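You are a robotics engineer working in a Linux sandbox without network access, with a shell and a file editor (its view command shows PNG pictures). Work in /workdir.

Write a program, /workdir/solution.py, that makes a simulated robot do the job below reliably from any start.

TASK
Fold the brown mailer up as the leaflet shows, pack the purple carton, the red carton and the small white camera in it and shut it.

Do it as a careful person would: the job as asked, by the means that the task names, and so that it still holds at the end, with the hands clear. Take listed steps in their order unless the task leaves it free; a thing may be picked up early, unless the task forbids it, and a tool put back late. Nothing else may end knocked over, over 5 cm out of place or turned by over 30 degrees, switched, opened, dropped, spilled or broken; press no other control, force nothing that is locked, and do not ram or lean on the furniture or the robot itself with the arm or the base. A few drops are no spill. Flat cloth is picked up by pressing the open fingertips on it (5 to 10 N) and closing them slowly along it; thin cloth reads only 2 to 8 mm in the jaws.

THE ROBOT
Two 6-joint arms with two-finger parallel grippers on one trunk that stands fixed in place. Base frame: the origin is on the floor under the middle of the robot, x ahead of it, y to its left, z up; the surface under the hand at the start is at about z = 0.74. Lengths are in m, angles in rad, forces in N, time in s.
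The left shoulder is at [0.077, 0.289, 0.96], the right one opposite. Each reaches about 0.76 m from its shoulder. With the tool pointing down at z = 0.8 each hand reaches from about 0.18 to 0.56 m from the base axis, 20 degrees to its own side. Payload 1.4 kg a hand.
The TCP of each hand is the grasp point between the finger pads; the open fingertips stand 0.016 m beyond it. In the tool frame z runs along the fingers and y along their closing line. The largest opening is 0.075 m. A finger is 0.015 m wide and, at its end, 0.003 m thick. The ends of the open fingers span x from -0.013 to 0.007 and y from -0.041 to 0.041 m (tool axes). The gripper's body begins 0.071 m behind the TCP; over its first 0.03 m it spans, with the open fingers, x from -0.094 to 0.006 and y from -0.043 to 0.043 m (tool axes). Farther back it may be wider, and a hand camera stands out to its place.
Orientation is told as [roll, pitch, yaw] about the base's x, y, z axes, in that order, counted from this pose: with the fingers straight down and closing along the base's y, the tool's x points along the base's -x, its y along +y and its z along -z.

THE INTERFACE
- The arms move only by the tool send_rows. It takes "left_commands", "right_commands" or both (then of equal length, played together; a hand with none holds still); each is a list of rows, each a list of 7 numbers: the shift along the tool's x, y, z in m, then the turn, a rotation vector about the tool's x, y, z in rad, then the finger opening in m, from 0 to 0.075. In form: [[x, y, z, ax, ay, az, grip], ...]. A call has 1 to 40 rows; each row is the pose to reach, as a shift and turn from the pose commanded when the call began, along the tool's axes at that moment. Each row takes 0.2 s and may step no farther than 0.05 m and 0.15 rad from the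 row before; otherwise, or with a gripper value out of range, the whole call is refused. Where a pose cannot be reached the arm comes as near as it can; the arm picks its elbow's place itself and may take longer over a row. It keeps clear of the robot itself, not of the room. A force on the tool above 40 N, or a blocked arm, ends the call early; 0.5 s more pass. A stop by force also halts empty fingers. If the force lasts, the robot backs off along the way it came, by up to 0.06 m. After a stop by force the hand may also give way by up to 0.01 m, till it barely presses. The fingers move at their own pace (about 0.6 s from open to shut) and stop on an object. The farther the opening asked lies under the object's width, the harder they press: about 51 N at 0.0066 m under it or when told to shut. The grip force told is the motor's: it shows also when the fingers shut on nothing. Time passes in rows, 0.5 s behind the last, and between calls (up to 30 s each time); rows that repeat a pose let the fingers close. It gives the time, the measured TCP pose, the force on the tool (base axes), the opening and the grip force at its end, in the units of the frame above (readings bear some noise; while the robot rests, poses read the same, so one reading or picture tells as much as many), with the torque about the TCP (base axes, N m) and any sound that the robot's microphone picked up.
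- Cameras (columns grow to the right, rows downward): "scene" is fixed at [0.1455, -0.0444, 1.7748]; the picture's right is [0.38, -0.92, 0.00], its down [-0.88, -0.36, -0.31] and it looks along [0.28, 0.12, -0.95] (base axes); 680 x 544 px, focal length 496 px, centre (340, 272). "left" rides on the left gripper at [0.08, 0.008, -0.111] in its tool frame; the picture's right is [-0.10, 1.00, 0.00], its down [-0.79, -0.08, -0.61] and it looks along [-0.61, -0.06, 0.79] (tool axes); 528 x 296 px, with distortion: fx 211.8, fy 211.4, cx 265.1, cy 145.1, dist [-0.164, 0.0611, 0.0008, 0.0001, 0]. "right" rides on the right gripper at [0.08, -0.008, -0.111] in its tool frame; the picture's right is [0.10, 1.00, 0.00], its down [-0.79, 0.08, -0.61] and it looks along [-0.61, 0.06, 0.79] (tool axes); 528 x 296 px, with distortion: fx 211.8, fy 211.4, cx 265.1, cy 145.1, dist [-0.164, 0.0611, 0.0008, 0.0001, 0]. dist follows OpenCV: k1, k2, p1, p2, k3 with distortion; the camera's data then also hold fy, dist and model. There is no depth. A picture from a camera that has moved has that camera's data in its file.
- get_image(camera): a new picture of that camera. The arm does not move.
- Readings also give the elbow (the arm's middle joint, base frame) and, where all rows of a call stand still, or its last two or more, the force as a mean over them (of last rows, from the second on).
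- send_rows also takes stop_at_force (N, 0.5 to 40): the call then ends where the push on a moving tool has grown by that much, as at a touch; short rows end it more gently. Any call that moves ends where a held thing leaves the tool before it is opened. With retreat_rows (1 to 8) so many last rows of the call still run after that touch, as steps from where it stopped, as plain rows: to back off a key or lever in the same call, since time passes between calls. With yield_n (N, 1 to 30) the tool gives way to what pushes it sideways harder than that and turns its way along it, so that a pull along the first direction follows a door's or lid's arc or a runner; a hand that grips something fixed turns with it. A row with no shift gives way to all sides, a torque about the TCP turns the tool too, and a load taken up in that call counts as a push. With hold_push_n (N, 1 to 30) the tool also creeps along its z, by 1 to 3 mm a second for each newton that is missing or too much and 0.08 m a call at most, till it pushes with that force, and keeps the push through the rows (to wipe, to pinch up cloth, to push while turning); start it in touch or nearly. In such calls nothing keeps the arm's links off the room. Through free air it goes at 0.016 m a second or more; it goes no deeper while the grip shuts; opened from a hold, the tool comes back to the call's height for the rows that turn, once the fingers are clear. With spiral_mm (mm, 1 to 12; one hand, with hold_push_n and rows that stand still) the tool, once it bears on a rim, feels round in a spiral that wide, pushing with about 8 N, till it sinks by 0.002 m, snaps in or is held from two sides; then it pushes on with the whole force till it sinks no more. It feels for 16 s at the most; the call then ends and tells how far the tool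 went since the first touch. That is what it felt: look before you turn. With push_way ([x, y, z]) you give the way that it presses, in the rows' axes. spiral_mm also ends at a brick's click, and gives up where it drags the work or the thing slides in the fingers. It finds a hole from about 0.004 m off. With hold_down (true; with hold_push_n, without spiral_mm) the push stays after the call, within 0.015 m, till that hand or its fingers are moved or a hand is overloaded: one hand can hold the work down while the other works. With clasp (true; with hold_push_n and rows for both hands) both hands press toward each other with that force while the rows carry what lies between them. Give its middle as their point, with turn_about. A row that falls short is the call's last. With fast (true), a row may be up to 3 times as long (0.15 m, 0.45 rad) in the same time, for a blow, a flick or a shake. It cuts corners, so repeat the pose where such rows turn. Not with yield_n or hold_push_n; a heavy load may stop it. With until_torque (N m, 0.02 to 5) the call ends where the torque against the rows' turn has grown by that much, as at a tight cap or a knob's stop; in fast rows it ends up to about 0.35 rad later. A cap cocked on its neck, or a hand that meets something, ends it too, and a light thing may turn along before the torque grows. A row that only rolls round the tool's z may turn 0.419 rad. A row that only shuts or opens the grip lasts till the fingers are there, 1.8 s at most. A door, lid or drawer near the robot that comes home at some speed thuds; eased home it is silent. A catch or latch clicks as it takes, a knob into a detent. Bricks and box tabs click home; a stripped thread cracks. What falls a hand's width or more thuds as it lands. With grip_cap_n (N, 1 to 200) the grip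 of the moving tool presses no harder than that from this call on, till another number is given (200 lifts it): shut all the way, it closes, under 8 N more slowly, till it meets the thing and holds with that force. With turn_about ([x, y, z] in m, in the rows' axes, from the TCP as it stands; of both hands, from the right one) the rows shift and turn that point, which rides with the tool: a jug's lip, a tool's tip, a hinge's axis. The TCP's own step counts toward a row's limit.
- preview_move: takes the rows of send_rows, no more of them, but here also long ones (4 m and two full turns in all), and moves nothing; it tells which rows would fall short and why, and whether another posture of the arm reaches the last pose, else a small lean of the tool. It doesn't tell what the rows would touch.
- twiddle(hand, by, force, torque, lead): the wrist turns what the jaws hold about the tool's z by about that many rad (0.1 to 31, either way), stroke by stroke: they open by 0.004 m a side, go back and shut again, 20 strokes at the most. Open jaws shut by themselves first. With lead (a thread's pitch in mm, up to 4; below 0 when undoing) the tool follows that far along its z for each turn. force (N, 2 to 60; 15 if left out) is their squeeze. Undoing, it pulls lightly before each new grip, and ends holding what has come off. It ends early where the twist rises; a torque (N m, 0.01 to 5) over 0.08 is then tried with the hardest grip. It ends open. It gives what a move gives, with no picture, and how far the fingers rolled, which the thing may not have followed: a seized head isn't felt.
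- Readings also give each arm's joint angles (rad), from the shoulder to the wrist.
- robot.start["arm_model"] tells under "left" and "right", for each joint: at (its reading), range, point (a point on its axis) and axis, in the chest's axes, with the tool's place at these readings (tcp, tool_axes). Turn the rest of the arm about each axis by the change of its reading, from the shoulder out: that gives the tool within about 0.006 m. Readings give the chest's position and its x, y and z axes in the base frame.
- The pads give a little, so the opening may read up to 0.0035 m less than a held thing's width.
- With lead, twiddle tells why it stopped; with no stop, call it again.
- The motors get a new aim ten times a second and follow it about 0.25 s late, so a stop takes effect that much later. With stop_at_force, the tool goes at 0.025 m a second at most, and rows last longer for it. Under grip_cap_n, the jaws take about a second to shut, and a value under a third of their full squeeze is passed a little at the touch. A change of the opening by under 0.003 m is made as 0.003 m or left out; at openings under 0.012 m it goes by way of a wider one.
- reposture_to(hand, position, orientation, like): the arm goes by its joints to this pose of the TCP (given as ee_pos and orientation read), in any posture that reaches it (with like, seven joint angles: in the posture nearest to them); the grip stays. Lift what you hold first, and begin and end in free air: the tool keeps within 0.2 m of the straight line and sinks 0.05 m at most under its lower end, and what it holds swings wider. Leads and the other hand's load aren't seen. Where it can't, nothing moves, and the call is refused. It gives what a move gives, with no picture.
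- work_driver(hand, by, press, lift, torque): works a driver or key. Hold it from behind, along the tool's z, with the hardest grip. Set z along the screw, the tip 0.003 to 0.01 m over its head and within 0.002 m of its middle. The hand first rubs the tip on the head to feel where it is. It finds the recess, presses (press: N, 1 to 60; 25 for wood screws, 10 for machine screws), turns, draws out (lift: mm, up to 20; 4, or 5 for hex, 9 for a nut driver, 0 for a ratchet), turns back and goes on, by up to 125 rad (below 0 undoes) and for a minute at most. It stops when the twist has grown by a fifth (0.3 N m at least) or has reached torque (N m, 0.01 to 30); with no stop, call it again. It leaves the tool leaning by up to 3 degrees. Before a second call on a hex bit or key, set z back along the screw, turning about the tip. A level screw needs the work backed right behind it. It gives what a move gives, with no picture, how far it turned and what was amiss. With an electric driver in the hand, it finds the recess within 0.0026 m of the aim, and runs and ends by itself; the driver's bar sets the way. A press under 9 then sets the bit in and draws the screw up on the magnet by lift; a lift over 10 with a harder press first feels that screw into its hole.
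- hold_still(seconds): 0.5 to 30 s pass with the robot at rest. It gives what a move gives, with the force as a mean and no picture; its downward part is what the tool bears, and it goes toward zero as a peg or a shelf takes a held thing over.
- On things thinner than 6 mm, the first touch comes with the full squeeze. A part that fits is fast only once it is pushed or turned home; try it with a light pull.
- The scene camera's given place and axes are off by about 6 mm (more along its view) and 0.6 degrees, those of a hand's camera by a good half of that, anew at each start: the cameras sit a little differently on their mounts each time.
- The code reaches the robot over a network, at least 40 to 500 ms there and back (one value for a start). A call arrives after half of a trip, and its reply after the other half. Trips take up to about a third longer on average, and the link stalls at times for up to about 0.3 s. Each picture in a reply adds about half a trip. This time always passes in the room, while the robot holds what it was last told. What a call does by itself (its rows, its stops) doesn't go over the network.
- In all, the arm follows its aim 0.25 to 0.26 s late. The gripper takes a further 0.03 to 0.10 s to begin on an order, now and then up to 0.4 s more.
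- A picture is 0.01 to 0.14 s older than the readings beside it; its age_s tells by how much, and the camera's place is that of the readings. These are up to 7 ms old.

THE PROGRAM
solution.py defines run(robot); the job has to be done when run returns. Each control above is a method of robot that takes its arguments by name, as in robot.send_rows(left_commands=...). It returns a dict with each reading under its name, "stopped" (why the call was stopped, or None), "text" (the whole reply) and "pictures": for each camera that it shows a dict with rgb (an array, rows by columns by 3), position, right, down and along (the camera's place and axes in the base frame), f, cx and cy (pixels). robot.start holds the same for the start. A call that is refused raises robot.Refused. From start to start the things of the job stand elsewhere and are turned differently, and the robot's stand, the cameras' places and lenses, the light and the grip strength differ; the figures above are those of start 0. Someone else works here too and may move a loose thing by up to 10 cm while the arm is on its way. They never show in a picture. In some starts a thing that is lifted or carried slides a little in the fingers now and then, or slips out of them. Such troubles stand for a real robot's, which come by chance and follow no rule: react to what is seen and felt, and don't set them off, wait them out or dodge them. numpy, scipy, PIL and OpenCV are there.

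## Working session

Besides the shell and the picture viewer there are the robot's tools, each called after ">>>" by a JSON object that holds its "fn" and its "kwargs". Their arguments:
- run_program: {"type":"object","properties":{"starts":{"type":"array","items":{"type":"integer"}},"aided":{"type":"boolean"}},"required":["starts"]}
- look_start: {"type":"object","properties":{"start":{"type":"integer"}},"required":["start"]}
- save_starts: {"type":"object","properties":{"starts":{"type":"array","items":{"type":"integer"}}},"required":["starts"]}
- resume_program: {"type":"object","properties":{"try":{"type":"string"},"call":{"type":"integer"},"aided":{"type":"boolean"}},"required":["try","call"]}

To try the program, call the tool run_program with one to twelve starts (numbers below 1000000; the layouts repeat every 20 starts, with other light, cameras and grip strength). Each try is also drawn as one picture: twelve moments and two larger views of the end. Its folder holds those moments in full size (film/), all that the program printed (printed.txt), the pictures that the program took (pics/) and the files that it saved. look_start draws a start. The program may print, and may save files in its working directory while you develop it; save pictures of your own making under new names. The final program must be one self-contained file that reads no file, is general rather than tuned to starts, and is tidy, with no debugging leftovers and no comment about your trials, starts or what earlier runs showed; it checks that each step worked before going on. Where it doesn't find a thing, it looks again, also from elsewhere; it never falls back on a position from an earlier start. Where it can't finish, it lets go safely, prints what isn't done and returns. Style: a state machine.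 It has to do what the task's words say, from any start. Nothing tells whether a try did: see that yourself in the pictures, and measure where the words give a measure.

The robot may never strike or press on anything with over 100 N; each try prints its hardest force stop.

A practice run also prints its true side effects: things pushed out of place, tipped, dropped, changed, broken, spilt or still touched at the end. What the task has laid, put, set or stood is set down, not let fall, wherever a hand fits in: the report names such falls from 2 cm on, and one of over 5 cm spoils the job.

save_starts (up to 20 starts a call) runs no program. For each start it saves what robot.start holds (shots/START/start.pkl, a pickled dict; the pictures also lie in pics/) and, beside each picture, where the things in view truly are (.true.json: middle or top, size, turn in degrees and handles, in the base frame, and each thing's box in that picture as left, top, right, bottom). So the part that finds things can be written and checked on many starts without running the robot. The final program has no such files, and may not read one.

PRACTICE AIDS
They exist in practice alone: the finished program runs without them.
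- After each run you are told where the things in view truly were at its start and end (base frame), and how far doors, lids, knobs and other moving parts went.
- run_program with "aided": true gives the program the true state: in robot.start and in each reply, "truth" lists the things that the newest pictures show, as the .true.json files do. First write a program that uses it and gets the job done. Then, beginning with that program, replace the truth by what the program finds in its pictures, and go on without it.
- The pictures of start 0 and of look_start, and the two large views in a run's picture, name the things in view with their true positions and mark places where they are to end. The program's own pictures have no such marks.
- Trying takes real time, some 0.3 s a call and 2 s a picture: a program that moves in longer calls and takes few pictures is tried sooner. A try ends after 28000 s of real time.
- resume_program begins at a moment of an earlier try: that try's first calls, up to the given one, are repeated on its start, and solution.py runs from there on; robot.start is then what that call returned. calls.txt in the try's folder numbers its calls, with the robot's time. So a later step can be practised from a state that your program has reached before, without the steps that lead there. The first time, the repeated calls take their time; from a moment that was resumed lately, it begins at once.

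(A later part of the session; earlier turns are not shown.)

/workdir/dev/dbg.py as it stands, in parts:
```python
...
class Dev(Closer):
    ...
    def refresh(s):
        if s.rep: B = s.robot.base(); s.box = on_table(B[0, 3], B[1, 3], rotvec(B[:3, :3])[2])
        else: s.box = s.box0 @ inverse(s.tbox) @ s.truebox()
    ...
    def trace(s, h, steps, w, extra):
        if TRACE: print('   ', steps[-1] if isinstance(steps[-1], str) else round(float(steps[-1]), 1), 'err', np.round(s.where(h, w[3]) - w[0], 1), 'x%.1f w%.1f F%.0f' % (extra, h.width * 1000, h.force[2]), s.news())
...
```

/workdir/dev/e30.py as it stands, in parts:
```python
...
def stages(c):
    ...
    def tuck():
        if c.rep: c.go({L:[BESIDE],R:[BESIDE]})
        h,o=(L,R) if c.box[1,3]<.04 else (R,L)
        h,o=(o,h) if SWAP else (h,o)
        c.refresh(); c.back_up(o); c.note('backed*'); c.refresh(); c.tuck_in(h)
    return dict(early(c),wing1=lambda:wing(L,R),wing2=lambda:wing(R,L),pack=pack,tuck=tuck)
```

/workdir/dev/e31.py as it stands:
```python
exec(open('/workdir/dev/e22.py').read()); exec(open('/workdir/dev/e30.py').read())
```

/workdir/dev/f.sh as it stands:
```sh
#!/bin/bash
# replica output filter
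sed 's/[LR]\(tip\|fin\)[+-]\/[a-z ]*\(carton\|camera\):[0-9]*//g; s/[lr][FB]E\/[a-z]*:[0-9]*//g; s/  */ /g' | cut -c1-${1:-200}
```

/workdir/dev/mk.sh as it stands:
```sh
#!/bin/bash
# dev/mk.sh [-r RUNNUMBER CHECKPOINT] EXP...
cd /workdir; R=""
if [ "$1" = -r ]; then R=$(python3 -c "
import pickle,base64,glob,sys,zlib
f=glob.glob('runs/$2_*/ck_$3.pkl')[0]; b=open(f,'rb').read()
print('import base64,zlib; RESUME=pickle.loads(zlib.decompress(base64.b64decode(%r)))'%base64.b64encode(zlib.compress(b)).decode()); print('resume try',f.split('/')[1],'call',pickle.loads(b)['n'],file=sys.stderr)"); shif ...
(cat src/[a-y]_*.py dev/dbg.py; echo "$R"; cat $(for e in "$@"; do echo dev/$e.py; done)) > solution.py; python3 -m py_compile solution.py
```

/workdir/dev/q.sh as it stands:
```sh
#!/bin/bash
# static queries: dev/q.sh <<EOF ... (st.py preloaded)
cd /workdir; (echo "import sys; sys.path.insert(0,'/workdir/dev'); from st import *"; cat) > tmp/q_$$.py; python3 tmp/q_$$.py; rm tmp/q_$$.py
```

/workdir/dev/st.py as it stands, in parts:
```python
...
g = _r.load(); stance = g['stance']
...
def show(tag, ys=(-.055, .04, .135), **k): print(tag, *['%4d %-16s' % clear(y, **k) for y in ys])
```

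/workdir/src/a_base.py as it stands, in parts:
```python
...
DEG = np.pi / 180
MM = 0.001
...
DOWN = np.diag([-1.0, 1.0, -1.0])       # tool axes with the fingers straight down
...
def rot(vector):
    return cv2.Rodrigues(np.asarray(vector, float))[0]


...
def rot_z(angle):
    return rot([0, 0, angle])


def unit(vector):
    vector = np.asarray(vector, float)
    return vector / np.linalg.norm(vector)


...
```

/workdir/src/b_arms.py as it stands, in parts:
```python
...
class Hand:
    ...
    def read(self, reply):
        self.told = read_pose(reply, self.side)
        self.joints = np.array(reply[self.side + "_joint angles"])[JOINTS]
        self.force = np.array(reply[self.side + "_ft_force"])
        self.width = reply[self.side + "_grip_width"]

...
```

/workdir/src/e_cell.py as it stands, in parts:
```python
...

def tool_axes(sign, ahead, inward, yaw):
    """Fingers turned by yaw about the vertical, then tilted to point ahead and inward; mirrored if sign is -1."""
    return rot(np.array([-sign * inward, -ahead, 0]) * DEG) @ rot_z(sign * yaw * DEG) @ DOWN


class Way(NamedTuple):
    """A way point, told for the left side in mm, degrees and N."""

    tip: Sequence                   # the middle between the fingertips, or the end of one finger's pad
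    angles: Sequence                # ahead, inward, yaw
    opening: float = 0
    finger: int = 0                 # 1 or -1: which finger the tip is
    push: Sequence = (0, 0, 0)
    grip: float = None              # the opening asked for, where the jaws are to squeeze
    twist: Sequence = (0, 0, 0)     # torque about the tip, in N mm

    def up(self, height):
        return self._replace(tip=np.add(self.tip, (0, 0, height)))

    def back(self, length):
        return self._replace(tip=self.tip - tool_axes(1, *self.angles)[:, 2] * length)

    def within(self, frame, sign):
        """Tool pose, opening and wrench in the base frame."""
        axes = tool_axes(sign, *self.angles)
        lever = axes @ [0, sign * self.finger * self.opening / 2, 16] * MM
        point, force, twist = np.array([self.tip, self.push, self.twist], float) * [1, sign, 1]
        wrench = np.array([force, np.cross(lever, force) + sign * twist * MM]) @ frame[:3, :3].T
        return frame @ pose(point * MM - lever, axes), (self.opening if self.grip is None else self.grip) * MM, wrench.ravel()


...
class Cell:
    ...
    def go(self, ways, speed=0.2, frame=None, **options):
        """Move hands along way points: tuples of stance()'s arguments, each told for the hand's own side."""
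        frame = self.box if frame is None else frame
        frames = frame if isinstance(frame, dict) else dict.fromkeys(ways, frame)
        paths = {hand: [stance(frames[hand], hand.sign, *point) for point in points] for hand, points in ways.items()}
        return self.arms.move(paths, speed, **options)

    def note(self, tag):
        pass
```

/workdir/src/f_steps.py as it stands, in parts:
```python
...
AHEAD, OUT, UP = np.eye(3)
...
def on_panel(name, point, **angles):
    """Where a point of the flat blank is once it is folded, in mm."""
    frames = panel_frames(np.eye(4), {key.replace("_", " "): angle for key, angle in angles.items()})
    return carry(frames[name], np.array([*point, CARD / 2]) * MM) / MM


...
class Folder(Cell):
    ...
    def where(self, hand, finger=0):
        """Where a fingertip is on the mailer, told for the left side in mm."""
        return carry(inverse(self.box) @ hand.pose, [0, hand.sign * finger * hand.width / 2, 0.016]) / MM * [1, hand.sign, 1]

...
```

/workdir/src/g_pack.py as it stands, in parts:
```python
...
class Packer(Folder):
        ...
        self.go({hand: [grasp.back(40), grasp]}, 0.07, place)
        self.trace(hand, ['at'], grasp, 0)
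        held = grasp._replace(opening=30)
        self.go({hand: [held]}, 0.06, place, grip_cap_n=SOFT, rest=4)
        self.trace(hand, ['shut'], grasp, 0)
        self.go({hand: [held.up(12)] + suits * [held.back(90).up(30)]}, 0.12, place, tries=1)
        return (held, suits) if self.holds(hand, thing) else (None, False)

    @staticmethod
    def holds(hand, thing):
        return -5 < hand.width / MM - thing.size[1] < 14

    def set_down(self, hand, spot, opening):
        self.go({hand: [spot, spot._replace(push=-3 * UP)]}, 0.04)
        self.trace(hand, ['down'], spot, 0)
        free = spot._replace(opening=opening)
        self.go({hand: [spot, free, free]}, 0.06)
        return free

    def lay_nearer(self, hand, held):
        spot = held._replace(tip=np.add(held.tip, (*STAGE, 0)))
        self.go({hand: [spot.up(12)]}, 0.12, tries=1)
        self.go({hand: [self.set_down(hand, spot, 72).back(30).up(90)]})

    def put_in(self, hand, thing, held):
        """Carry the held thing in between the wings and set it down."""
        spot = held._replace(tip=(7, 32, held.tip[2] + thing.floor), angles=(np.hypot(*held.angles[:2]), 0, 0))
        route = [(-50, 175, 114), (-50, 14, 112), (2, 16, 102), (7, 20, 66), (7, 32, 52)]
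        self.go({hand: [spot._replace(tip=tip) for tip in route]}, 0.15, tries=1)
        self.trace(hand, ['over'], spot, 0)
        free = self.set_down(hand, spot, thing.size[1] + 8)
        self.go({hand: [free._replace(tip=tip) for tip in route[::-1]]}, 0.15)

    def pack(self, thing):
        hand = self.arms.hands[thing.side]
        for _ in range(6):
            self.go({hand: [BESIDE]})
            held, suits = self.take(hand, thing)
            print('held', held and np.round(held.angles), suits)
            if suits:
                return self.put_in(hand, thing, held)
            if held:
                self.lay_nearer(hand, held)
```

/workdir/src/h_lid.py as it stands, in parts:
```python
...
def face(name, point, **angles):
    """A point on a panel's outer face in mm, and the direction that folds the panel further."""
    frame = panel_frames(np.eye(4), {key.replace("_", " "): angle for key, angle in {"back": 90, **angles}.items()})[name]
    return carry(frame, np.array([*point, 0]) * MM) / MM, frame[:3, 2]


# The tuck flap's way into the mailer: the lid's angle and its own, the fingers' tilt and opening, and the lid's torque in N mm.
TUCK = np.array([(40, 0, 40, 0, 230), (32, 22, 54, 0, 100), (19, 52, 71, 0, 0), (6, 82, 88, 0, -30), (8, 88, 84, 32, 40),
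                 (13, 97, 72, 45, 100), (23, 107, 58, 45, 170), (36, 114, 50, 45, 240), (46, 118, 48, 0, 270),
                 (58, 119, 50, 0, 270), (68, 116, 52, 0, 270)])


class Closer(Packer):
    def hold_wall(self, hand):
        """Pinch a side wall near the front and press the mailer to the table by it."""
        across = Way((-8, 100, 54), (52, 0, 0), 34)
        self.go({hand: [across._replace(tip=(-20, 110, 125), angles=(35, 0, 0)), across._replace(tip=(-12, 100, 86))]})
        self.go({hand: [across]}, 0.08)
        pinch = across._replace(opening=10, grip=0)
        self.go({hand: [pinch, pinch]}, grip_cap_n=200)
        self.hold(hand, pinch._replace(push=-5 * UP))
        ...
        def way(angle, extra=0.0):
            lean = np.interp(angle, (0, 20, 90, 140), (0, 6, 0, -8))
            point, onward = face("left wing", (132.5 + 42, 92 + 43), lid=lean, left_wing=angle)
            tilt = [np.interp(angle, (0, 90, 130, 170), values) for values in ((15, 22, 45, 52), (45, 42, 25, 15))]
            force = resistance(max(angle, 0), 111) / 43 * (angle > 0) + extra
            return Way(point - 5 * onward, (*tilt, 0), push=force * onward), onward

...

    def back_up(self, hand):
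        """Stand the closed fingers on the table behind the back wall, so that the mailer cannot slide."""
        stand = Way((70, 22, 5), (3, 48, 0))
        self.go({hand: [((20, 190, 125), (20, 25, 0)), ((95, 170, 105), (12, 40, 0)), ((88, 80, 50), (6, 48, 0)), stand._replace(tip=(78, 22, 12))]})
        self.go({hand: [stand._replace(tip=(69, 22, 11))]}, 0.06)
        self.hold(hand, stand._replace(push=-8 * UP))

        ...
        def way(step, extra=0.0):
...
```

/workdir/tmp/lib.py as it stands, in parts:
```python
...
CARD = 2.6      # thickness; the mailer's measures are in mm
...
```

```bash
cd /workdir && python3 - <<'EOF'
s=open('src/h_lid.py').read()
a=s.index("# The tuck flap's way"); b=s.index("class Closer")
s=s[:a]+'''# The tuck flap's way into the mailer: the lid's angle and its own, the fingers' tilt and opening, and the lid's torque in N mm.
TUCK = np.array([(0, 0, 45, 56, 0), (9, 0, 45, 28, 130), (10, 18, 46, 14, 130), (10, 38, 48, 0, 130), (8, 60, 68, 0, 120),
                 (6, 82, 88, 0, 110), (8, 88, 84, 32, 130), (13, 97, 72, 45, 170), (23, 106, 58, 45, 230), (36, 112, 50, 45, 270),
                 (46, 116, 48, 0, 270), (56, 117, 50, 0, 270), (65, 114, 52, 0, 270)])
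PINCHED = 5     # up to this step the flap lies between the jaws


'''+s[b:]
a=s.index("    def back_up")
s=s[:a]+'''    @staticmethod
    def on_lid(angle, force=0.0, clear=0.0):
        """A fingertip on the lid's outer face, near its hinge."""
        point, onward = face("lid", (132.5 + 42, 45), lid=angle)
        return Way(point + (5, 0, 2) - clear * onward, (3, 48, 0), push=force * onward)

    def tuck_in(self, hand, other):
        """Turn the tuck flap down between the jaws, then push it in with one fingertip while the other hand leans the lid."""

        def ways(step, extra=0.0):
            lid, tuck, ahead, opening, lid_torque = (np.interp(step, range(len(TUCK)), column) for column in TUCK.T)
            tuck_torque = 255 * min(1, tuck / 16)
            point, onward = face("tuck", (284, -30), lid=lid, tuck=tuck)
            if step > PINCHED:
                force = tuck_torque / 32
                rest = lid_torque - force * (32 + 119.5 * np.cos(tuck * DEG))
                return Way(point - onward, (ahead, 0, -90), opening, 1, (force + extra) * onward), self.on_lid(lid, max(rest, 0) / 42)
            point = face("tuck", (317, -30), lid=lid, tuck=tuck)[0] + 33 * tool_axes(1, ahead, 0, -90)[:, 2]
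            lever = np.cross(point - on_panel("lid", (252, -30), back=90, lid=lid), OUT)
            push = (lid_torque - tuck_torque) / 120 * face("lid", (252, 0), lid=lid)[1] - 3 * UP
            return Way(point, (ahead, 0, -90), opening, 1, push, twist=(push @ lever - tuck_torque) * OUT), self.on_lid(lid, 0, 4)

        def mirrored(way):
            return way._replace(tip=way.tip * (1, -1, 1))

        astride = mirrored(ways(0)[0])._replace(opening=66, push=(0, 0, 0), twist=(0, 0, 0))
        behind = self.on_lid(-10, 0, 10)
        self.go({hand: [((-20, 150, 200), (35, 5, -40), 70), astride._replace(tip=(10, 50, 285)), astride._replace(tip=(70, 30, 280)), astride.up(24)],
                 other: [((20, 190, 125), (20, 25, 0)), ((95, 170, 150), (8, 40, 0)), behind]}, grip_cap_n=200)
        self.go({hand: [astride], other: [self.on_lid(0, 0, 6)]}, 0.06)
        self.trace(hand, ['astride'], astride, 0)
        for first in range(0, len(TUCK) - 1):
            works, leans = zip(*(ways(first + part) for part in (0.5, 1)))
            self.go({hand: [mirrored(way) for way in works], other: leans}, 0.07)
            self.trace(hand, [first + 1], mirrored(works[-1]), 0)
            self.trace(other, [first + 1], leans[-1], 0)
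            if first in (2, 6, 9): self.note('step*')
        self.note("in*")
        last = mirrored(works[-1])._replace(push=(0, 0, 0))
        lean = self.on_lid(66, 8)
        self.go({hand: [last, last._replace(tip=last.tip + (-25, 0, 18))], other: [lean]}, 0.06)
        self.note("free*")
        for angle in (75, 84, 92):
            self.go({other: [self.on_lid(angle, 10)]}, 0.04)
            self.trace(other, [angle], self.on_lid(angle), 0)
        self.go({other: [self.on_lid(92, 20)]}, 0.04, rest=5)
        self.note("home*")
        self.go({other: [self.on_lid(90), self.on_lid(90).up(70)]}, 0.06, rest=5)
        self.note("end*")
'''
open('src/h_lid.py','w').write(s)
s=open('dev/e30.py').read()
s=s.replace("c.refresh(); c.back_up(o); c.note('backed*'); c.refresh(); c.tuck_in(h)","c.refresh(); c.tuck_in(h,o)")
open('dev/e30.py','w').write(s)
EOF
python3 dev/rep.py e31 0.002,x=.398,items=None | dev/f.sh
```

```text
== 0.002,x=.398,items=None
-- tuck
 astride err [ 0.4 -0.3 0.7] x0.0 w66.0 F4 box 397 2 z-0 yaw -1 | | Rrail/tuck:0 Lfin+/tuck:1
 1.0 err [ -6.6 0.7 -13.7] x0.0 w28.2 F2 box 397 2 z0 yaw -1 | back=92 lid=9[1..9] tuck=5[0..10] | Lfin+/tuck:3 Ltip-/tuck:4
 1.0 err [-0.1 -0.1 0.1] x0.0 w-0.0 F-0 box 397 2 z0 yaw -1 | | 
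 2.0 err [ -2.7 1.7 -10.5] x0.0 w15.1 F2 box 403 2 z2 yaw -1 | lid=12 tuck=14[5..15] | Lfin+/tuck:4 Ltip-/tuck:5
 2.0 err [-0. -0.1 0.1] x0.0 w-0.0 F-0 box 403 2 z2 yaw -1 | | 
 3.0 err [-0.6 2.5 -5.9] x0.0 w2.6 F3 box 417 3 z6 yaw -1 | lid=14 tuck=25[14..26] | Lfin+/tuck:6 Ltip-/tuck:7 Rtip+/lid:4 Ltip+/tuck:3 Lfin-/tuck:2
 3.0 err [ 2. -0.6 1.4] x0.0 w-0.0 F-0 box 417 3 z6 yaw -1 | | 
step* box 417 3 z6 yaw -1 | | 
 4.0 err [-1.2 0.1 -9. ] x0.0 w2.5 F6 box 422 -0 z4 yaw -2 | lid=20[14..20] tuck=41[25..41] | Ltip+/tuck:3 Lfin+/tuck:9 Ltip-/tuck:3 Lfin-/tuck:2 Rtip+/lid:2
 4.0 err [ 1.3 -0.5 0.7] x0.0 w0.0 F1 box 422 -0 z4 yaw -2 | | 
 5.0 err [ 0.2 -0.5 -6.5] x0.0 w2.6 F6 box 424 -1 z2 yaw -2 | tuck=62[41..62] | Rtip+/lid:2 Lfin+/tuck:6 Ltip-/tuck:4 Lfin-/tuck:4 Ltip+/tuck:2
 5.0 err [ 2.5 -0.4 0.5] x0.0 w-0.0 F1 box 424 -1 z2 yaw -2 | | 
 6.0 err [ -3.6 0.3 -12.9] x0.0 w32.7 F1 box 424 -1 z-0 yaw -2 | lid=30[21..30] tuck=52[49..62] | Rtip+/lid:3 Lfin+/tuck:5 Ltip-/tuck:1 Ltip+/tuck:4
 6.0 err [ 3.1 0.6 -0.1] x0.0 w-0.0 F-0 box 424 -1 z-0 yaw -2 | | 
 7.0 err [ -1.6 -1.1 -22.1] x0.0 w45.4 F-2 box 424 -1 z-0 yaw -3 | lid=43[30..43] tuck=29[29..52] | Lfin+/tuck:3 Ltip+/tuck:7 Rtip+/lid:1
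 7.0 err [-1.8 0.2 -2.7] x0.0 w0.0 F-1 box 424 -1 z-0 yaw -3 | | 
step* box 424 -1 z-0 yaw -3 | | 
 8.0 err [ -1.1 3.3 -22. ] x0.0 w45.1 F-3 box 402 2 z-0 yaw -10 | lid=49[43..52] | Ltip+/tuck:3 Ltip+/lid:3 Rtip+/lid:5
 8.0 err [-27.4 -0.5 -6.9] x0.0 w-0.0 F1 box 402 2 z-0 yaw -10 | | 
 9.0 err [ 3.1 2.3 -9. ] x0.0 w45.2 F2 box 391 2 z-0 yaw -10 | lid=52 tuck=24 | Ltip+/lid:3 Rtip+/lid:11 Lrail/tuck:7 Lfin-/tuck:1
 9.0 err [-31. -0.3 -6.2] x0.0 w-0.3 F4 box 391 2 z-0 yaw -10 | | 
 10.0 err [ 5.5 -5.6 6.7] x0.0 w4.0 F2 box 391 1 z-0 yaw -7 | lid=56 tuck=-8[-12..24] | Ltip+/lid:15 Rtip+/lid:16 Lrail/tuck:14 Lfin-/tuck:15 Ltip-/lid:6 Ltip-/tuck:3 Lfin+/tuck:1
 10.0 err [-23.5 1.7 -2.4] x0.0 w-0.3 F9 box 391 1 z-0 yaw -7 | | 
step* box 391 1 z-0 yaw -7 | | 
 11.0 err [ 9.3 -5.6 20.9] x0.0 w3.8 F8 box 391 1 z-0 yaw -7 | | Ltip+/lid:13 Ltip-/lid:5 Rtip+/lid:13 Lrail/tuck:7 Lfin+/tuck:4 Ltip-/tuck:3 Lfin-/tuck:7
 11.0 err [-20.1 1.4 1.3] x0.0 w-0.5 F11 box 391 1 z-0 yaw -7 | | 
 12.0 err [12.6 -6.3 27.8] x0.0 w4.3 F8 box 393 -0 z-0 yaw -6 | lid=64[57..64] tuck=-9 | Ltip+/lid:15 Ltip-/lid:5 Rtip+/lid:13 Lrail/tuck:7 Lfin+/tuck:2 Ltip-/tuck:3 Lfin-/tuck:6
 12.0 err [-15.3 1.5 2.5] x0.0 w-0.4 F12 box 393 -0 z-0 yaw -6 | | 
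in* box 393 -0 z-0 yaw -6 | | 
free* box 361 7 z-0 yaw -4 | lid=58[58..66] tuck=-4[-13..-4] | Ltip+/lid:19 Ltip-/lid:6 Rtip+/lid:15 Lrail/tuck:5 Lfin+/tuck:1 Ltip-/tuck:4 Lfin-/tuck:9
 75.0 err [-25.8 0.5 2.6] x0.0 w-0.5 F17 box 361 8 z-0 yaw -4 | | Ltip+/lid:13 Ltip-/lid:4 Rtip+/lid:12 Ltip-/tuck:2 Lfin-/tuck:3
 84.0 err [-15.6 -0.8 3.4] x0.0 w-0.5 F17 box 359 8 z-0 yaw -4 | | Ltip+/lid:13 Ltip-/lid:4 Rtip+/lid:18 Ltip-/tuck:2 Lfin-/tuck:4
 92.0 err [ -3.2 21.6 -44.9] x0.0 w-0.0 F3 box 354 8 z-0 yaw -4 | lid=55 tuck=-0 | Ltip+/lid:13 Ltip-/lid:4 Rtip+/lid:15 Ltip-/tuck:2 Lfin-/tuck:7 Lfin+/tuck:5 Rfin+/router:23 Ltip+/tuck:1 Rfin-/route
home* box 351 8 z-0 yaw -3 | | Ltip+/lid:7 Lfin+/tuck:4 Lfin-/tuck:7 Ltip-/lid:3 Ltip+/tuck:3 Ltip-/tuck:1 Rfin-/router:4 Rfin-/back:4 Rtip+/table:7 Lfin-/lid:2
end* box 352 11 z-0 yaw -2 | | Rtip+/table:6 Rfin-/back:7 Ltip+/lid:3 Ltip+/tuck:1 Lfin+/tuck:5 Lfin-/tuck:7 Rfin-/router:3 Lrail/tuck:1 Rfin+/router:7 Lfin+/lid:1 Ltip-/lid:3 Lfin-/lid:1
```

```bash
cd /workdir && dev/q.sh <<'EOF'
tool_axes=g['tool_axes']; on_panel=g['on_panel']
def angs(R):
    z=R[:,2]; ax=np.cross([0,0,-1.],z); sw=unit(ax)*np.arccos(-z[2]); Y=rot(-sw)@R@DOWN
    return (-sw[1]/DEG,-sw[0]/DEG,np.arctan2(Y[1,0],Y[0,0])/DEG)
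B={'front':90,'back':90,'front ear':90,'back ear':90,'outer':90,'top':90,'inner':90,'wing':92}
for inw,v in ((25,30),(35,30),(35,0),(35,-30),(45,0),(45,-30)):
  for lid,tuck,back in ((0,0,45),(8,0,0),(6,74,0),(6,82,0)):
    R=rot([0,-(lid+tuck)*DEG,0])@tool_axes(1,0,inw,-90); a=angs(R); tip=on_panel('tuck',(252+34,v),back=90,lid=lid,tuck=tuck)+[0,0,back]
    show('inw%d v%3d lid%3d tuck%3d'%(inw,v,lid,tuck),ys=(-.055,0,.04,.09,.135),L=(tip,a,8 if tuck else 50),angles=dict(B,lid=lid,tuck=tuck),x=.395,skip=('tuck',))
EOF
```

```text
inw25 v 30 lid  0 tuck  0  -99 left no IK        -99 left no IK        -26 l j4              -17 l j4              -19 l j4            
inw25 v 30 lid  8 tuck  0   50 lfin+~lid          50 lfin+~lid          50 lfin+~lid          50 lfin+~lid          50 lfin+~lid       
inw25 v 30 lid  6 tuck 74   43 lfin-~lid          43 lfin-~lid          43 lfin-~lid          24 l j3                4 l j3            
inw25 v 30 lid  6 tuck 82   13 l j4              -14 l j4              -34 l j4              -59 l j4              -83 l j4            
inw35 v 30 lid  0 tuck  0  -99 left no IK         16 l j4               17 l j4                9 l j4               -4 l j4            
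inw35 v 30 lid  8 tuck  0   47 lfin+~lid          47 lfin+~lid          47 lfin+~lid          47 lfin+~lid          47 lfin+~lid       
inw35 v 30 lid  6 tuck 74   37 lfin-~left wing    37 lfin-~left wing    29 l j4               15 l j3               -1 l j3            
inw35 v 30 lid  6 tuck 82   -2 l j4              -28 l j4              -46 l j4              -70 l j4              -89 l j4            
inw35 v  0 lid  0 tuck  0  -99 left no IK          8 l j4               17 l j4               14 l j4                5 l j4            
inw35 v  0 lid  8 tuck  0   47 lfin+~lid          47 lfin+~lid          47 lfin+~lid          47 lfin+~lid          47 lfin+~lid       
inw35 v  0 lid  6 tuck 74   40 lfin-~lid          40 lfin-~lid          37 l j4               24 l j4                9 l j3            
inw35 v  0 lid  6 tuck 82   12 l j4              -13 l j4              -32 l j4              -56 l j4              -77 l j4            
inw35 v-30 lid  0 tuck  0  -99 left no IK        -99 left no IK         12 l j4               17 l j4               12 l j4            
inw35 v-30 lid  8 tuck  0   47 lfin+~lid          47 lfin+~lid          47 lfin+~lid          47 lfin+~lid          47 lfin+~lid       
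inw35 v-30 lid  6 tuck 74   40 lfin-~lid          40 lfin-~lid          40 lfin-~lid          31 l j4               21 l j4            
inw35 v-30 lid  6 tuck 82   27 l j4                1 l j4              -18 l j4              -42 l j4              -63 l j4            
inw45 v  0 lid  0 tuck  0   63 l j4               66 l j4               59 l j4               42 l j4               22 l j4            
inw45 v  0 lid  8 tuck  0   45 lfin+~lid          45 lfin+~lid          45 lfin+~lid          45 lfin+~lid          45 lfin-~lid       
inw45 v  0 lid  6 tuck 74   38 lfin-~lid          34 l j4               24 l j4               14 l j4                9 l j3            
inw45 v  0 lid  6 tuck 82    2 l j4              -23 l j4              -41 l j4              -61 l j4              -77 l j4            
inw45 v-30 lid  0 tuck  0   48 l j4               67 l j4               65 l j4               53 l j4               36 l j4            
inw45 v-30 lid  8 tuck  0   45 lfin+~lid          45 lfin+~lid          45 lfin+~lid          45 lfin+~lid          45 lfin+~lid       
inw45 v-30 lid  6 tuck 74   31 lcam~left wing     31 lcam~left wing     31 lcam~left wing     19 l j4               12 l j4            
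inw45 v-30 lid  6 tuck 82   15 l j4              -10 l j4              -27 l j4              -49 l j4              -67 l j4            
```

```bash
cd /workdir && python3 - <<'EOF'
s=open('src/e_cell.py').read()
s=s.replace('''def tool_axes(sign, ahead, inward, yaw):
    """Fingers turned by yaw about the vertical, then tilted to point ahead and inward; mirrored if sign is -1."""
    return rot(np.array([-sign * inward, -ahead, 0]) * DEG) @ rot_z(sign * yaw * DEG) @ DOWN''','''def tool_axes(sign, ahead, inward, yaw, pitch=0):
    """Fingers turned by yaw about the vertical, tilted to point ahead and inward, then pitched on; mirrored if sign is -1."""
    return rot([0, -pitch * DEG, 0]) @ rot(np.array([-sign * inward, -ahead, 0]) * DEG) @ rot_z(sign * yaw * DEG) @ DOWN''')
s=s.replace("# ahead, inward, yaw\n","# ahead, inward, yaw and, if given, pitch\n")
open('src/e_cell.py','w').write(s)
s=open('src/h_lid.py').read()
a=s.index("# The tuck flap's way"); b=s.index("class Closer")
s=s[:a]+'''# The tuck flap's way into the mailer: the lid's angle and its own, the fingers' pitch and opening, and the lid's torque in N mm.
TUCK = np.array([(2, 0, 2, 0, 60), (4, 20, 24, 0, 100), (4, 40, 44, 0, 100), (3, 60, 63, 0, 90), (2, 82, 84, 0, 80),
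                 (5, 88, 82, 32, 130), (12, 97, 72, 45, 170), (23, 106, 60, 45, 230), (36, 112, 54, 45, 270),
                 (46, 116, 54, 0, 270), (56, 117, 56, 0, 270), (65, 114, 58, 0, 270)])
PINCHED = 4     # up to this step the flap lies between the jaws


'''+s[b:]
a=s.index("        def ways(step"); b=s.index("        self.note(\"in*\")")
s=s[:a]+'''        v = np.clip(-30 - hand.sign * self.box[1, 3] / MM / 2, -30, 30)

        def ways(step):
            lid, tuck, pitch, opening, lid_torque = (np.interp(step, range(len(TUCK)), column) for column in TUCK.T)
            tuck_torque, angles = 255 * min(1, tuck / 16), (0, 45, -90, pitch)
            point, onward = face("tuck", (252 + 34, v), lid=lid, tuck=tuck)
            if step > PINCHED:
                force = tuck_torque / 34
                rest = lid_torque - force * (34 + 119.5 * np.cos(tuck * DEG))
                return Way(point - 2 * onward, angles, opening, 1, force * onward), self.on_lid(lid, max(rest, 0) / 42)
            lever = np.cross(point - on_panel("lid", (252, v), back=90, lid=lid), OUT)
            push = (lid_torque - tuck_torque) / 120 * face("lid", (252, 0), lid=lid)[1] - 5 * UP
            return Way(point + onward * CARD / 2, angles, push=push, twist=(push @ lever - tuck_torque) * OUT), self.on_lid(lid, 0, 3)

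        pinch = ways(0)[0]._replace(push=(0, 0, 0), twist=(0, 0, 0))
        astride = pinch._replace(opening=56)
        self.go({hand: [((-10, 170, 190), (15, 25, -45), 56), astride._replace(tip=(50, 150, 255)), astride._replace(tip=(55, v + 45, 268))],
                 other: [((20, 190, 125), (20, 25, 0)), ((100, 170, 150), (8, 40, 0)), self.on_lid(-10, 0, 10)]}, grip_cap_n=200)
        self.go({hand: [astride], other: [self.on_lid(-4, 0, 6)]}, 0.08)
        self.trace(hand, ['astride'], astride, 0)
        self.go({hand: [pinch] * 4})
        self.trace(hand, ['pinch'], pinch, 0)
        for first in range(0, len(TUCK) - 1):
            works, leans = zip(*(ways(first + part) for part in (0.5, 1)))
            self.go({hand: works, other: leans}, 0.07)
            self.trace(hand, [first + 1], works[-1], 0)
            if first > 4: self.trace(other, [first + 1], leans[-1], 0)
            if first in (3, 6, 9): self.note('step*')
'''+s[b:]
s=s.replace("last = mirrored(works[-1])._replace","last = works[-1]._replace")
open('src/h_lid.py','w').write(s)
s=open('dev/e30.py').read()
s=s.replace("c.box[1,3]<.04 else","c.box[1,3]<.02 else")
open('dev/e30.py','w').write(s)
EOF
python3 dev/rep.py e31 0.002,x=.398,items=None | dev/f.sh
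```

```text
== 0.002,x=.398,items=None
-- tuck
 astride err [ 0.1 0.2 -0.1] x0.0 w56.0 F4 box 397 2 z-0 yaw -0 | | Rrail/tuck:0
 pinch err [ 1. -0.2 0.1] x0.0 w2.5 F3 box 398 2 z-0 yaw 0 | | Rrail/tuck:0 Ltip+/tuck:2 Lfin+/tuck:1 Ltip-/tuck:1 Lfin-/tuck:1
 1.0 err [-0.2 -0.2 -0.3] x0.0 w2.5 F8 box 398 2 z-0 yaw -0 | lid=6[1..6] tuck=19[1..19] | Ltip+/tuck:4 Lfin+/tuck:6 Ltip-/tuck:4 Lfin-/tuck:3
 2.0 err [-0.1 -0.1 -0.5] x0.0 w2.5 F6 box 398 2 z-0 yaw -0 | tuck=39[19..39] | Ltip+/tuck:3 Lfin+/tuck:4 Ltip-/tuck:3 Lfin-/tuck:3
 3.0 err [-0.2 -0. -0.5] x0.0 w2.5 F11 box 398 2 z0 yaw -0 | tuck=58[39..58] | Ltip+/tuck:3 Lfin+/tuck:4 Ltip-/tuck:3 Lfin-/tuck:2 Rfin+/lid:1
 4.0 err [ 0. 0.1 -0.4] x0.0 w2.5 F12 box 399 2 z1 yaw -0 | tuck=80[58..80] | Ltip+/tuck:3 Lfin+/tuck:4 Ltip-/tuck:2 Lfin-/tuck:3 Rfin+/lid:1
step* box 399 2 z1 yaw -0 | | 
 5.0 err [-1.2 -0.1 1.3] x0.0 w33.1 F14 box 399 2 z-0 yaw -0 | lid=9 | Ltip+/tuck:8 Lfin+/tuck:1 Rtip+/lid:0 Rfin+/lid:0
 6.0 err [ 2. -0.1 7.2] x0.0 w46.0 F2 box 399 2 z-0 yaw -0 | back=91 lid=11 tuck=85[78..85] | Ltip+/tuck:9 Rtip+/lid:0 Rfin+/lid:0
 6.0 err [ 0.9 0.3 -0. ] x0.0 w-0.0 F-0 box 399 2 z-0 yaw -0 | | 
 7.0 err [ 6.2 -0.1 13.9] x0.0 w45.6 F1 box 399 2 z-0 yaw -0 | lid=17[11..17] tuck=95[85..95] | Rtip+/lid:6 Rfin+/lid:1 Ltip+/tuck:9
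 7.0 err [2.2 0.4 0.9] x0.0 w-0.1 F2 box 399 2 z-0 yaw -0 | | 
step* box 399 2 z-0 yaw -0 | | 
 8.0 err [ 4.4 -0.3 9.8] x0.0 w45.1 F11 box 399 2 z-0 yaw -0 | lid=31[17..31] tuck=113[95..113] | Rtip+/lid:10 Ltip+/tuck:9
 8.0 err [1. 0.4 0.8] x0.0 w-0.2 F5 box 399 2 z-0 yaw -0 | | 
 9.0 err [-5.9 -0.2 -6.4] x0.0 w-0.2 F7 box 399 2 z-0 yaw -0 | lid=52[31..52] tuck=122[113..122] | Rtip+/lid:11 Ltip+/tuck:10
 9.0 err [-4.2 0.5 -4.4] x0.0 w-0.3 F6 box 399 2 z-0 yaw -0 | | 
 10.0 err [-1. -0.3 -1.4] x0.0 w-0.3 F7 box 399 2 z-0 yaw -0 | lid=59[52..59] tuck=128[122..128] | Rtip+/lid:10 Ltip+/tuck:10
 10.0 err [-2.4 0.6 -3. ] x0.0 w-0.4 F7 box 399 2 z-0 yaw -0 | | 
step* box 399 2 z-0 yaw -0 | | 
 11.0 err [ 6.8 11.8 -5.4] x0.0 w-0.3 F6 box 415 4 z-0 yaw -11 | lid=69[59..69] tuck=114[114..128] | Rtip+/lid:29 Ltip+/tuck:17
 11.0 err [ 0.5 1.4 -2.7] x0.0 w-0.4 F9 box 415 4 z-0 yaw -11 | | 
in* box 415 4 z-0 yaw -11 | | 
free* box 402 2 z-0 yaw -12 | lid=82[69..82] tuck=96[96..114] | Rtip+/lid:9 Ltip+/tuck:6
 75.0 err [-17.7 4.2 -12.3] x0.0 w-0.3 F13 box 399 1 z-0 yaw -13 | lid=90[82..90] tuck=89[89..97] | Rtip+/lid:14
 84.0 err [-17.2 4.1 -5.9] x0.0 w-0.5 F15 box 398 1 z-0 yaw -13 | | Rtip+/lid:13
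 92.0 err [-16.6 3.7 -0. ] x0.0 w-0.5 F18 box 398 1 z-0 yaw -13 | | Rtip+/lid:14
home* box 398 2 z-0 yaw -13 | | base/tuck:3 Rtip+/lid:26
end* box 399 2 z-0 yaw -12 | | base/tuck:3 Rtip+/lid:25
```

```bash
cd /workdir && dev/mk.sh -r 059 pack e22 e30
```

```text
resume try 059_start11 call 412
```

>>> {"fn": "resume_program", "kwargs": {"try": "059_start11", "call": 412, "aided": true}}

```text
start 11: the program ran to its end; ended at 550 s after 43 calls; force stops 0; side effects: none; picture: runs/060_start11/film.png
truly, at the start (base frame, m): brown mailer middle [0.369, 0.002, 0.741], turned -92.0 degrees; purple carton middle [0.495, -0.225, 0.748], turned -86.0 degrees; brown mailer inside top [0.373, 0.002, 0.743], turned -92.0 degrees; red carton middle [0.634, -0.232, 0.748], turned -119.0 degrees; small white camera middle [0.483, 0.225, 0.754], turned -85.0 degrees; brown mailer right wall top middle [0.363, -0.176, 0.741], turned to 0.0 degrees (shut 90.0, open 0.0); brown mailer right inner wall middle [0.362, -0.214, 0.741], turned to 0.0 degrees (shut 90.0, open 0.0); brown mailer left front ear middle [0.277, 0.133, 0.741], turned to -0.0 degrees (shut 90.0, open 0.0); brown mailer right outer wall middle [0.364, -0.137, 0.741], turned to 0.0 degrees (shut 90.0, open 0.0); brown mailer left outer wall middle [0.373, 0.141, 0.741], turned to 0.0 degrees (shut 90.0, open 0.0); brown mailer left wall top middle [0.375, 0.18, 0.741], turned to 0.0 degrees (shut 90.0, open 0.0); brown mailer left inner wall middle [0.376, 0.218, 0.741], turned to 0.0 degrees (shut 90.0, open 0.0); brown mailer right front ear middle [0.269, -0.122, 0.741], turned to -0.0 degrees (shut 90.0, open 0.0); brown mailer right back ear middle [0.46, -0.129, 0.741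], turned to 0.0 degrees (shut 90.0, open 0.0); brown mailer front wall middle [0.272, 0.005, 0.741], turned to 0.0 degrees (shut 90.0, open 0.0); travel bottle middle [0.495, -0.32, 0.782], turned -115.0 degrees
truly, at the end (base frame, m): brown mailer middle [0.344, 0.021, 0.741], turned -114.0 degrees; purple carton middle [0.334, -0.017, 0.751], turned -113.0 degrees; brown mailer inside top [0.348, 0.019, 0.743], turned -114.0 degrees; red carton middle [0.338, -0.018, 0.767], turned -114.0 degrees; small white camera middle [0.362, 0.05, 0.757], turned -114.0 degrees; brown mailer lid middle [0.394, -0.002, 0.872], turned to 5.5 degrees (shut 90.0, open 0.0); brown mailer right wall top middle [0.303, -0.071, 0.813], turned to 87.6 degrees (shut 90.0, open 0.0); brown mailer right lid wing middle [0.333, -0.074, 0.87], turned to 92.2 degrees (shut 90.0, open 0.0); brown mailer right inner wall middle [0.305, -0.067, 0.778], turned to 91.8 degrees (shut 90.0, open 0.0); brown mailer right outer wall middle [0.302, -0.074, 0.777], turned to 89.6 degrees (shut 90.0, open 0.0); brown mailer front wall middle [0.289, 0.046, 0.777], turned to 90.5 degrees (shut 90.0, open 0.0); brown mailer tuck flap middle [0.36, 0.014, 0.94], turned to 68.2 degrees (shut 90.0, open 0.0); brown mailer right back ear middle [0.334, -0.084, 0.775], turned to 89.6 degrees (shut 90.0, open 0.0); brown mailer back wall middle [0.4, -0.004, 0.777], turned to 90.5 degrees (shut 90.0, open 0.0); brown mailer left lid wing middle [0.408, 0.094, 0.87], turned to 89.0 degrees (shut 90.0, open 0.0); brown mailer left wall top middle [0.385, 0.112, 0.813], turned to 89.0 degrees (shut 90.0, open 0.0)
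truly, parts that move: brown mailer right wall top turns from 90 (shut) to 0 (open) degrees: 0 at the start, 0 to 87.7 on the way, 87.6 at the end; brown mailer right inner wall turns from 90 (shut) to 0 (open) degrees: 0 at the start, 0 to 91.8 on the way, 91.8 at the end; brown mailer left front ear turns from 90 (shut) to 0 (open) degrees: -0 at the start, -0 to 89.8 on the way, 89.8 at the end; brown mailer right outer wall turns from 90 (shut) to 0 (open) degrees: 0 at the start, 0 to 89.6 on the way, 89.6 at the end; brown mailer left outer wall turns from 90 (shut) to 0 (open) degrees: 0 at the start, 0 to 89.6 on the way, 89.6 at the end; brown mailer left wall top turns from 90 (shut) to 0 (open) degrees: 0 at the start, 0 to 89.1 on the way, 89 at the end; brown mailer left inner wall turns from 90 (shut) to 0 (open) degrees: 0 at the start, 0 to 90.4 on the way, 90.4 at the end; brown mailer right front ear turns from 90 (shut) to 0 (open) degrees: -0 at the start, -0 to 89.6 on the way, 89.6 at the end
```

```bash
cd /workdir && cut -c1-190 $(ls -d runs/* | tail -1)/out.txt
```

```text
-- tuck
    astride err [-0.7  1.6 -5.3] x0.0 w56.7 F1 lid=-3 top=89 back=90 lW=89 box=0.396,0.011,-89.0
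    pinch err [-0.8  1.4 -5.9] x0.0 w2.1 F2 flap=1 box=0.395,0.011,-89.0
    1.0 err [-2.8  4.1 -8.2] x0.0 w2.1 F6 flap=16 lid=6 box=0.398,0.012,-90.0
    2.0 err [-2.9  3.6 -7.8] x0.0 w2.1 F4 flap=35 lid=7
    3.0 err [ 0.4  3.2 -6.8] x0.0 w2.1 F6 flap=57 lid=6 box=0.397,0.011,-90.0
    4.0 err [ 1.9  3.6 -3.5] x0.0 w2.1 F6 flap=79 box=0.397,0.012,-90.0
step*    box [0.397, 0.012, 0.741] -90.0 0 
    5.0 err [-1.6  2.  -5.1] x0.0 w32.4 F10 lid=9
    6.0 err [2.7 3.7 5.8] x0.0 w45.9 F6 flap=76 lid=13 back=91
    6.0 err [-1.4 -0.2 -2.2] x0.0 w0.0 F-0 
    7.0 err [13.3  5.5 21.2] x0.0 w45.6 F7 flap=78 lid=17
    7.0 err [ 1.2 -1.3 -1. ] x0.0 w0.0 F2 
step*    box [0.397, 0.012, 0.741] -90.0 0 
    8.0 err [19.5  4.9 30.6] x0.0 w45.3 F9 flap=101 lid=23 top=88
    8.0 err [ 4.4 -1.1  0.5] x0.0 w0.0 F4 
    9.0 err [20.4 19.6 -1.2] x0.0 w0.0 F3 lid=4 flap=90 top=89 box=0.351,0.017,-110.0
    9.0 err [-37.9   9.6 -27. ] x0.0 w0.0 F1 
    10.0 err [25.7 19.4  8.6] x0.0 w0.0 F2 lid=6 back=90 flap=69 box=0.346,0.02,-113.0
    10.0 err [-44.1  16.1 -34.7] x0.0 w0.0 F1 
step*    box [0.345, 0.02, 0.741] -114.0 0 tuck flap=68
    11.0 err [26.3 17.8 14.1] x0.0 w0.0 F2 top=88 flap=68 front=90 box=0.344,0.021,-114.0
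    11.0 err [-39.8  16.4 -37.3] x0.0 w0.0 F1 
in*    box [0.344, 0.021, 0.741] -114.0 0 
free*    box [0.344, 0.021, 0.741] -114.0 0 
    75.0 err [-37.1  21.2 -49.3] x0.0 w0.0 F2 top=89
    84.0 err [-29.   22.8 -51.2] x0.0 w0.0 F1 
    92.0 err [-18.4  22.7 -50.8] x0.0 w0.0 F0 
home*    box [0.344, 0.021, 0.741] -114.0 0 
end*    box [0.344, 0.021, 0.741] -114.0 0 
CK tuck 455 t=550
```

```bash
cd /workdir
python3 - <<'EOF'
s=open('src/h_lid.py').read()
a=s.index("# The tuck flap's way"); b=s.index("class Closer")
s=s[:a]+'''# The tuck flap's way into the mailer: the lid's angle and its own, the fingers' pitch and opening, and the lid's torque in N mm.
TUCK = np.array([(2, 0, 2, 0, 60), (4, 20, 24, 0, 100), (4, 40, 44, 0, 100), (3, 60, 63, 0, 90), (2, 82, 84, 0, 80),
                 (6, 86, 82, 26, 130), (11, 94, 74, 38, 170), (18, 102, 64, 38, 210), (27, 108, 54, 38, 250), (37, 112, 48, 38, 270),
                 (46, 115, 48, 38, 270), (51, 116, 50, 0, 270), (57, 116, 53, 0, 270), (63, 114, 56, 0, 270)])
PINCHED = 4     # up to this step the flap lies between the jaws


'''+s[b:]
a=s.index("        def ways(step"); b=s.index("        self.note(\"in*\")")
s=s[:a]+'''        def ways(step, radius, extra=0.0):
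            lid, tuck, pitch, opening, lid_torque = (np.interp(step, range(len(TUCK)), column) for column in TUCK.T)
            tuck_torque, angles = 280 * min(1, tuck / 16), (0, 45, -90, pitch)
            point, onward = face("tuck", (252 + radius, v), lid=lid, tuck=tuck)
            if step > PINCHED:
                force = tuck_torque / radius + extra
                rest = lid_torque - force * (radius + 119.5 * np.cos(tuck * DEG))
                return Way(point - 2 * onward, angles, opening, 1, force * onward), self.on_lid(lid, max(rest, 0) / 42), onward
            lever = np.cross(point - on_panel("lid", (252, v), back=90, lid=lid), OUT)
            push = (lid_torque - tuck_torque) / 120 * face("lid", (252, 0), lid=lid)[1] - 4 * UP
            return Way(point + onward * CARD / 2, angles, push=push, twist=(push @ lever - tuck_torque) * OUT), self.on_lid(lid, 0, 3), 0 * UP

        pinch = ways(0, 47)[0]._replace(push=(0, 0, 0), twist=(0, 0, 0))
        astride = pinch._replace(opening=56)
        self.go({hand: [((-10, 170, 190), (15, 25, -45), 56), astride._replace(tip=(50, 150, 255)), astride._replace(tip=(55, v + 35, 270))],
                 other: [((20, 190, 125), (20, 25, 0)), ((100, 170, 150), (8, 40, 0)), self.on_lid(-10, 0, 10)]}, grip_cap_n=200)
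        self.go({hand: [astride], other: [self.on_lid(-4, 0, 6)]}, 0.08)
        self.trace(hand, ['astride'], astride, 0)
        self.go({hand: [pinch] * 4})
        self.trace(hand, ['pinch'], pinch, 0)
        radius, extra = self.where(hand)[2] - on_panel("lid", (252, 0), back=90)[2], 0
        for first in range(0, len(TUCK) - 1):
            works, leans, onwards = zip(*(ways(first + part, radius, extra) for part in (0.5, 1)))
            self.go({hand: works, other: leans}, 0.06)
            extra = np.clip(extra + 0.13 * np.clip((works[-1].tip - self.where(hand, 1)) @ onwards[-1], -12, 15), -3, 6)
            self.trace(hand, [first + 1], works[-1], extra)
            if first > 5: self.trace(other, [first + 1], leans[-1], 0)
'''+s[b:]
s=s.replace("lean = self.on_lid(66, 8)","lean = self.on_lid(64, 7)")
open('src/h_lid.py','w').write(s)
EOF
python3 dev/rep.py e31 0.002,x=.398,items=None | dev/f.sh 150 | tail -26; dev/mk.sh -r 059 pack e22 e30
```

```text
 2.0 err [ 0.5 -0.2 -0.4] x0.0 w2.5 F5 box 398 2 z-0 yaw 0 | tuck=39[18..39] | Ltip+/tuck:6 Lfin+/tuck:5 Ltip-/tuck:11 Lfin-/tuck:4
 3.0 err [ 0.2 0. -0.4] x0.0 w2.5 F10 box 398 2 z0 yaw -0 | tuck=59[39..59] | Ltip+/tuck:3 Lfin+/tuck:3 Ltip-/tuck:5 Lfin-/tuck:4 Rfin+/lid:1
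 4.0 err [ 0.2 0.1 -0.2] x0.0 w2.5 F11 box 398 2 z1 yaw -0 | tuck=80[59..80] | Ltip+/tuck:3 Lfin+/tuck:3 Ltip-/tuck:2 Lfin-/tuck:2 Rfin+/lid:1
 5.0 err [-3.3 -0. -9.9] x-1.3 w26.7 F11 box 398 2 z-0 yaw -0 | lid=9 tuck=94[78..94] | Ltip+/tuck:6 Lfin+/tuck:2 Rtip+/lid:0 Rfin+/lid:0
 6.0 err [ 0. -0.1 0.8] x-1.2 w38.6 F-1 box 398 2 z-0 yaw -0 | | Ltip+/tuck:6
 7.0 err [ 2.4 -0.3 6.6] x-0.6 w38.5 F-1 box 398 2 z-0 yaw -0 | lid=14[10..14] tuck=100[93..100] | Ltip+/tuck:6 Rtip+/lid:3 Rfin+/lid:0
 7.0 err [-0.3 0.5 -0.2] x0.0 w-0.0 F0 box 398 2 z-0 yaw -0 | | 
 8.0 err [ 2.9 -0.9 5.6] x-0.3 w38.2 F-2 box 395 0 z-0 yaw -2 | lid=22[14..22] tuck=113[100..113] | Rtip+/lid:7 Ltip+/tuck:6
 8.0 err [-3.1 1.8 -0.6] x0.0 w-0.0 F2 box 395 0 z-0 yaw -2 | | 
 9.0 err [ 4.6 -0.8 7.7] x-0.3 w38.0 F8 box 394 0 z-0 yaw -2 | lid=31[22..31] tuck=123[113..123] | Rtip+/lid:7 Ltip+/tuck:6
 9.0 err [-3.5 1.9 -0.3] x0.0 w-0.2 F4 box 394 0 z-0 yaw -2 | | 
 10.0 err [ 3.2 -0.6 5.2] x-0.5 w37.7 F9 box 394 0 z-0 yaw -2 | lid=43[31..43] tuck=129[123..129] | Rtip+/lid:7 Ltip+/tuck:6
 10.0 err [-4.8 1.6 -1.2] x0.0 w-0.2 F5 box 394 0 z-0 yaw -2 | | 
 11.0 err [-0.8 -0.1 -0.7] x-0.4 w-0.2 F6 box 394 0 z-0 yaw -2 | lid=52[43..52] tuck=129[125..129] | Rtip+/lid:8 Ltip+/tuck:6
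 11.0 err [-7.1 1.6 -3.2] x0.0 w-0.3 F5 box 394 0 z-0 yaw -2 | | 
 12.0 err [2.5 0. 2.4] x-0.7 w-0.2 F7 box 394 0 z-0 yaw -2 | lid=57[52..57] tuck=133 | Rtip+/lid:8 Ltip+/tuck:6
 12.0 err [-6.1 1.5 -2.4] x0.0 w-0.3 F6 box 394 0 z-0 yaw -2 | | 
 13.0 err [3.3 0.3 3.4] x-1.1 w-0.2 F7 box 394 0 z-0 yaw -2 | lid=63[57..63] | Rtip+/lid:8 Ltip+/tuck:5
 13.0 err [-5.5 1.3 -2. ] x0.0 w-0.3 F6 box 394 0 z-0 yaw -2 | | 
in* box 394 0 z-0 yaw -2 | | 
free* box 388 -1 z-0 yaw -4 | lid=68[63..68] tuck=104[104..132] | Rtip+/lid:10 Ltip+/tuck:5 Ltip-/front:2
 75.0 err [-14.8 2.9 -12. ] x0.0 w-0.4 F12 box 385 -1 z-0 yaw -4 | lid=90[68..90] tuck=89[89..104] | Rtip+/lid:12 Ltip+/tuck:2
 84.0 err [-13.4 2.7 -5.6] x0.0 w-0.5 F15 box 385 -1 z-0 yaw -4 | | Rtip+/lid:13
 92.0 err [-12.8 2.4 0.2] x0.0 w-0.5 F17 box 385 -1 z-0 yaw -4 | | Rtip+/lid:14
home* box 386 -1 z-0 yaw -4 | | Rtip+/lid:25
end* box 385 -1 z-0 yaw -4 | lid=86[86..91] tuck=93 | Rtip+/lid:24resume try 059_start11 call 412
```

```bash
cd /workdir && python3 - <<'EOF'
s=open('src/h_lid.py').read()
s=s.replace("return Way(point - 2 * onward, angles, opening, 1, force * onward), self.on_lid(lid, max(rest, 0) / 42), onward","""stand_off = np.interp(lid + tuck - pitch, (0, 70), (0, 4.5))
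                return Way(point - stand_off * onward, angles, opening, 1, force * onward), self.on_lid(lid, max(rest, 0) / 56), onward""")
s=s.replace("""        for angle in (75, 84, 92):
            self.go({other: [self.on_lid(angle, 10)]}, 0.04)""","""        for angle in (70, 77, 84, 92):
            self.go({other: [self.on_lid(angle, 7)]}, 0.04)""")
s=s.replace("""        self.go({other: [self.on_lid(90), self.on_lid(90).up(70)]}, 0.06, rest=5)""","""        self.go({other: [self.on_lid(90), self.on_lid(90).up(70)]}, 0.06, rest=10)""")
open('src/h_lid.py','w').write(s)
EOF
dev/mk.sh -r 059 pack e22 e30
```

```text
resume try 059_start11 call 412
```

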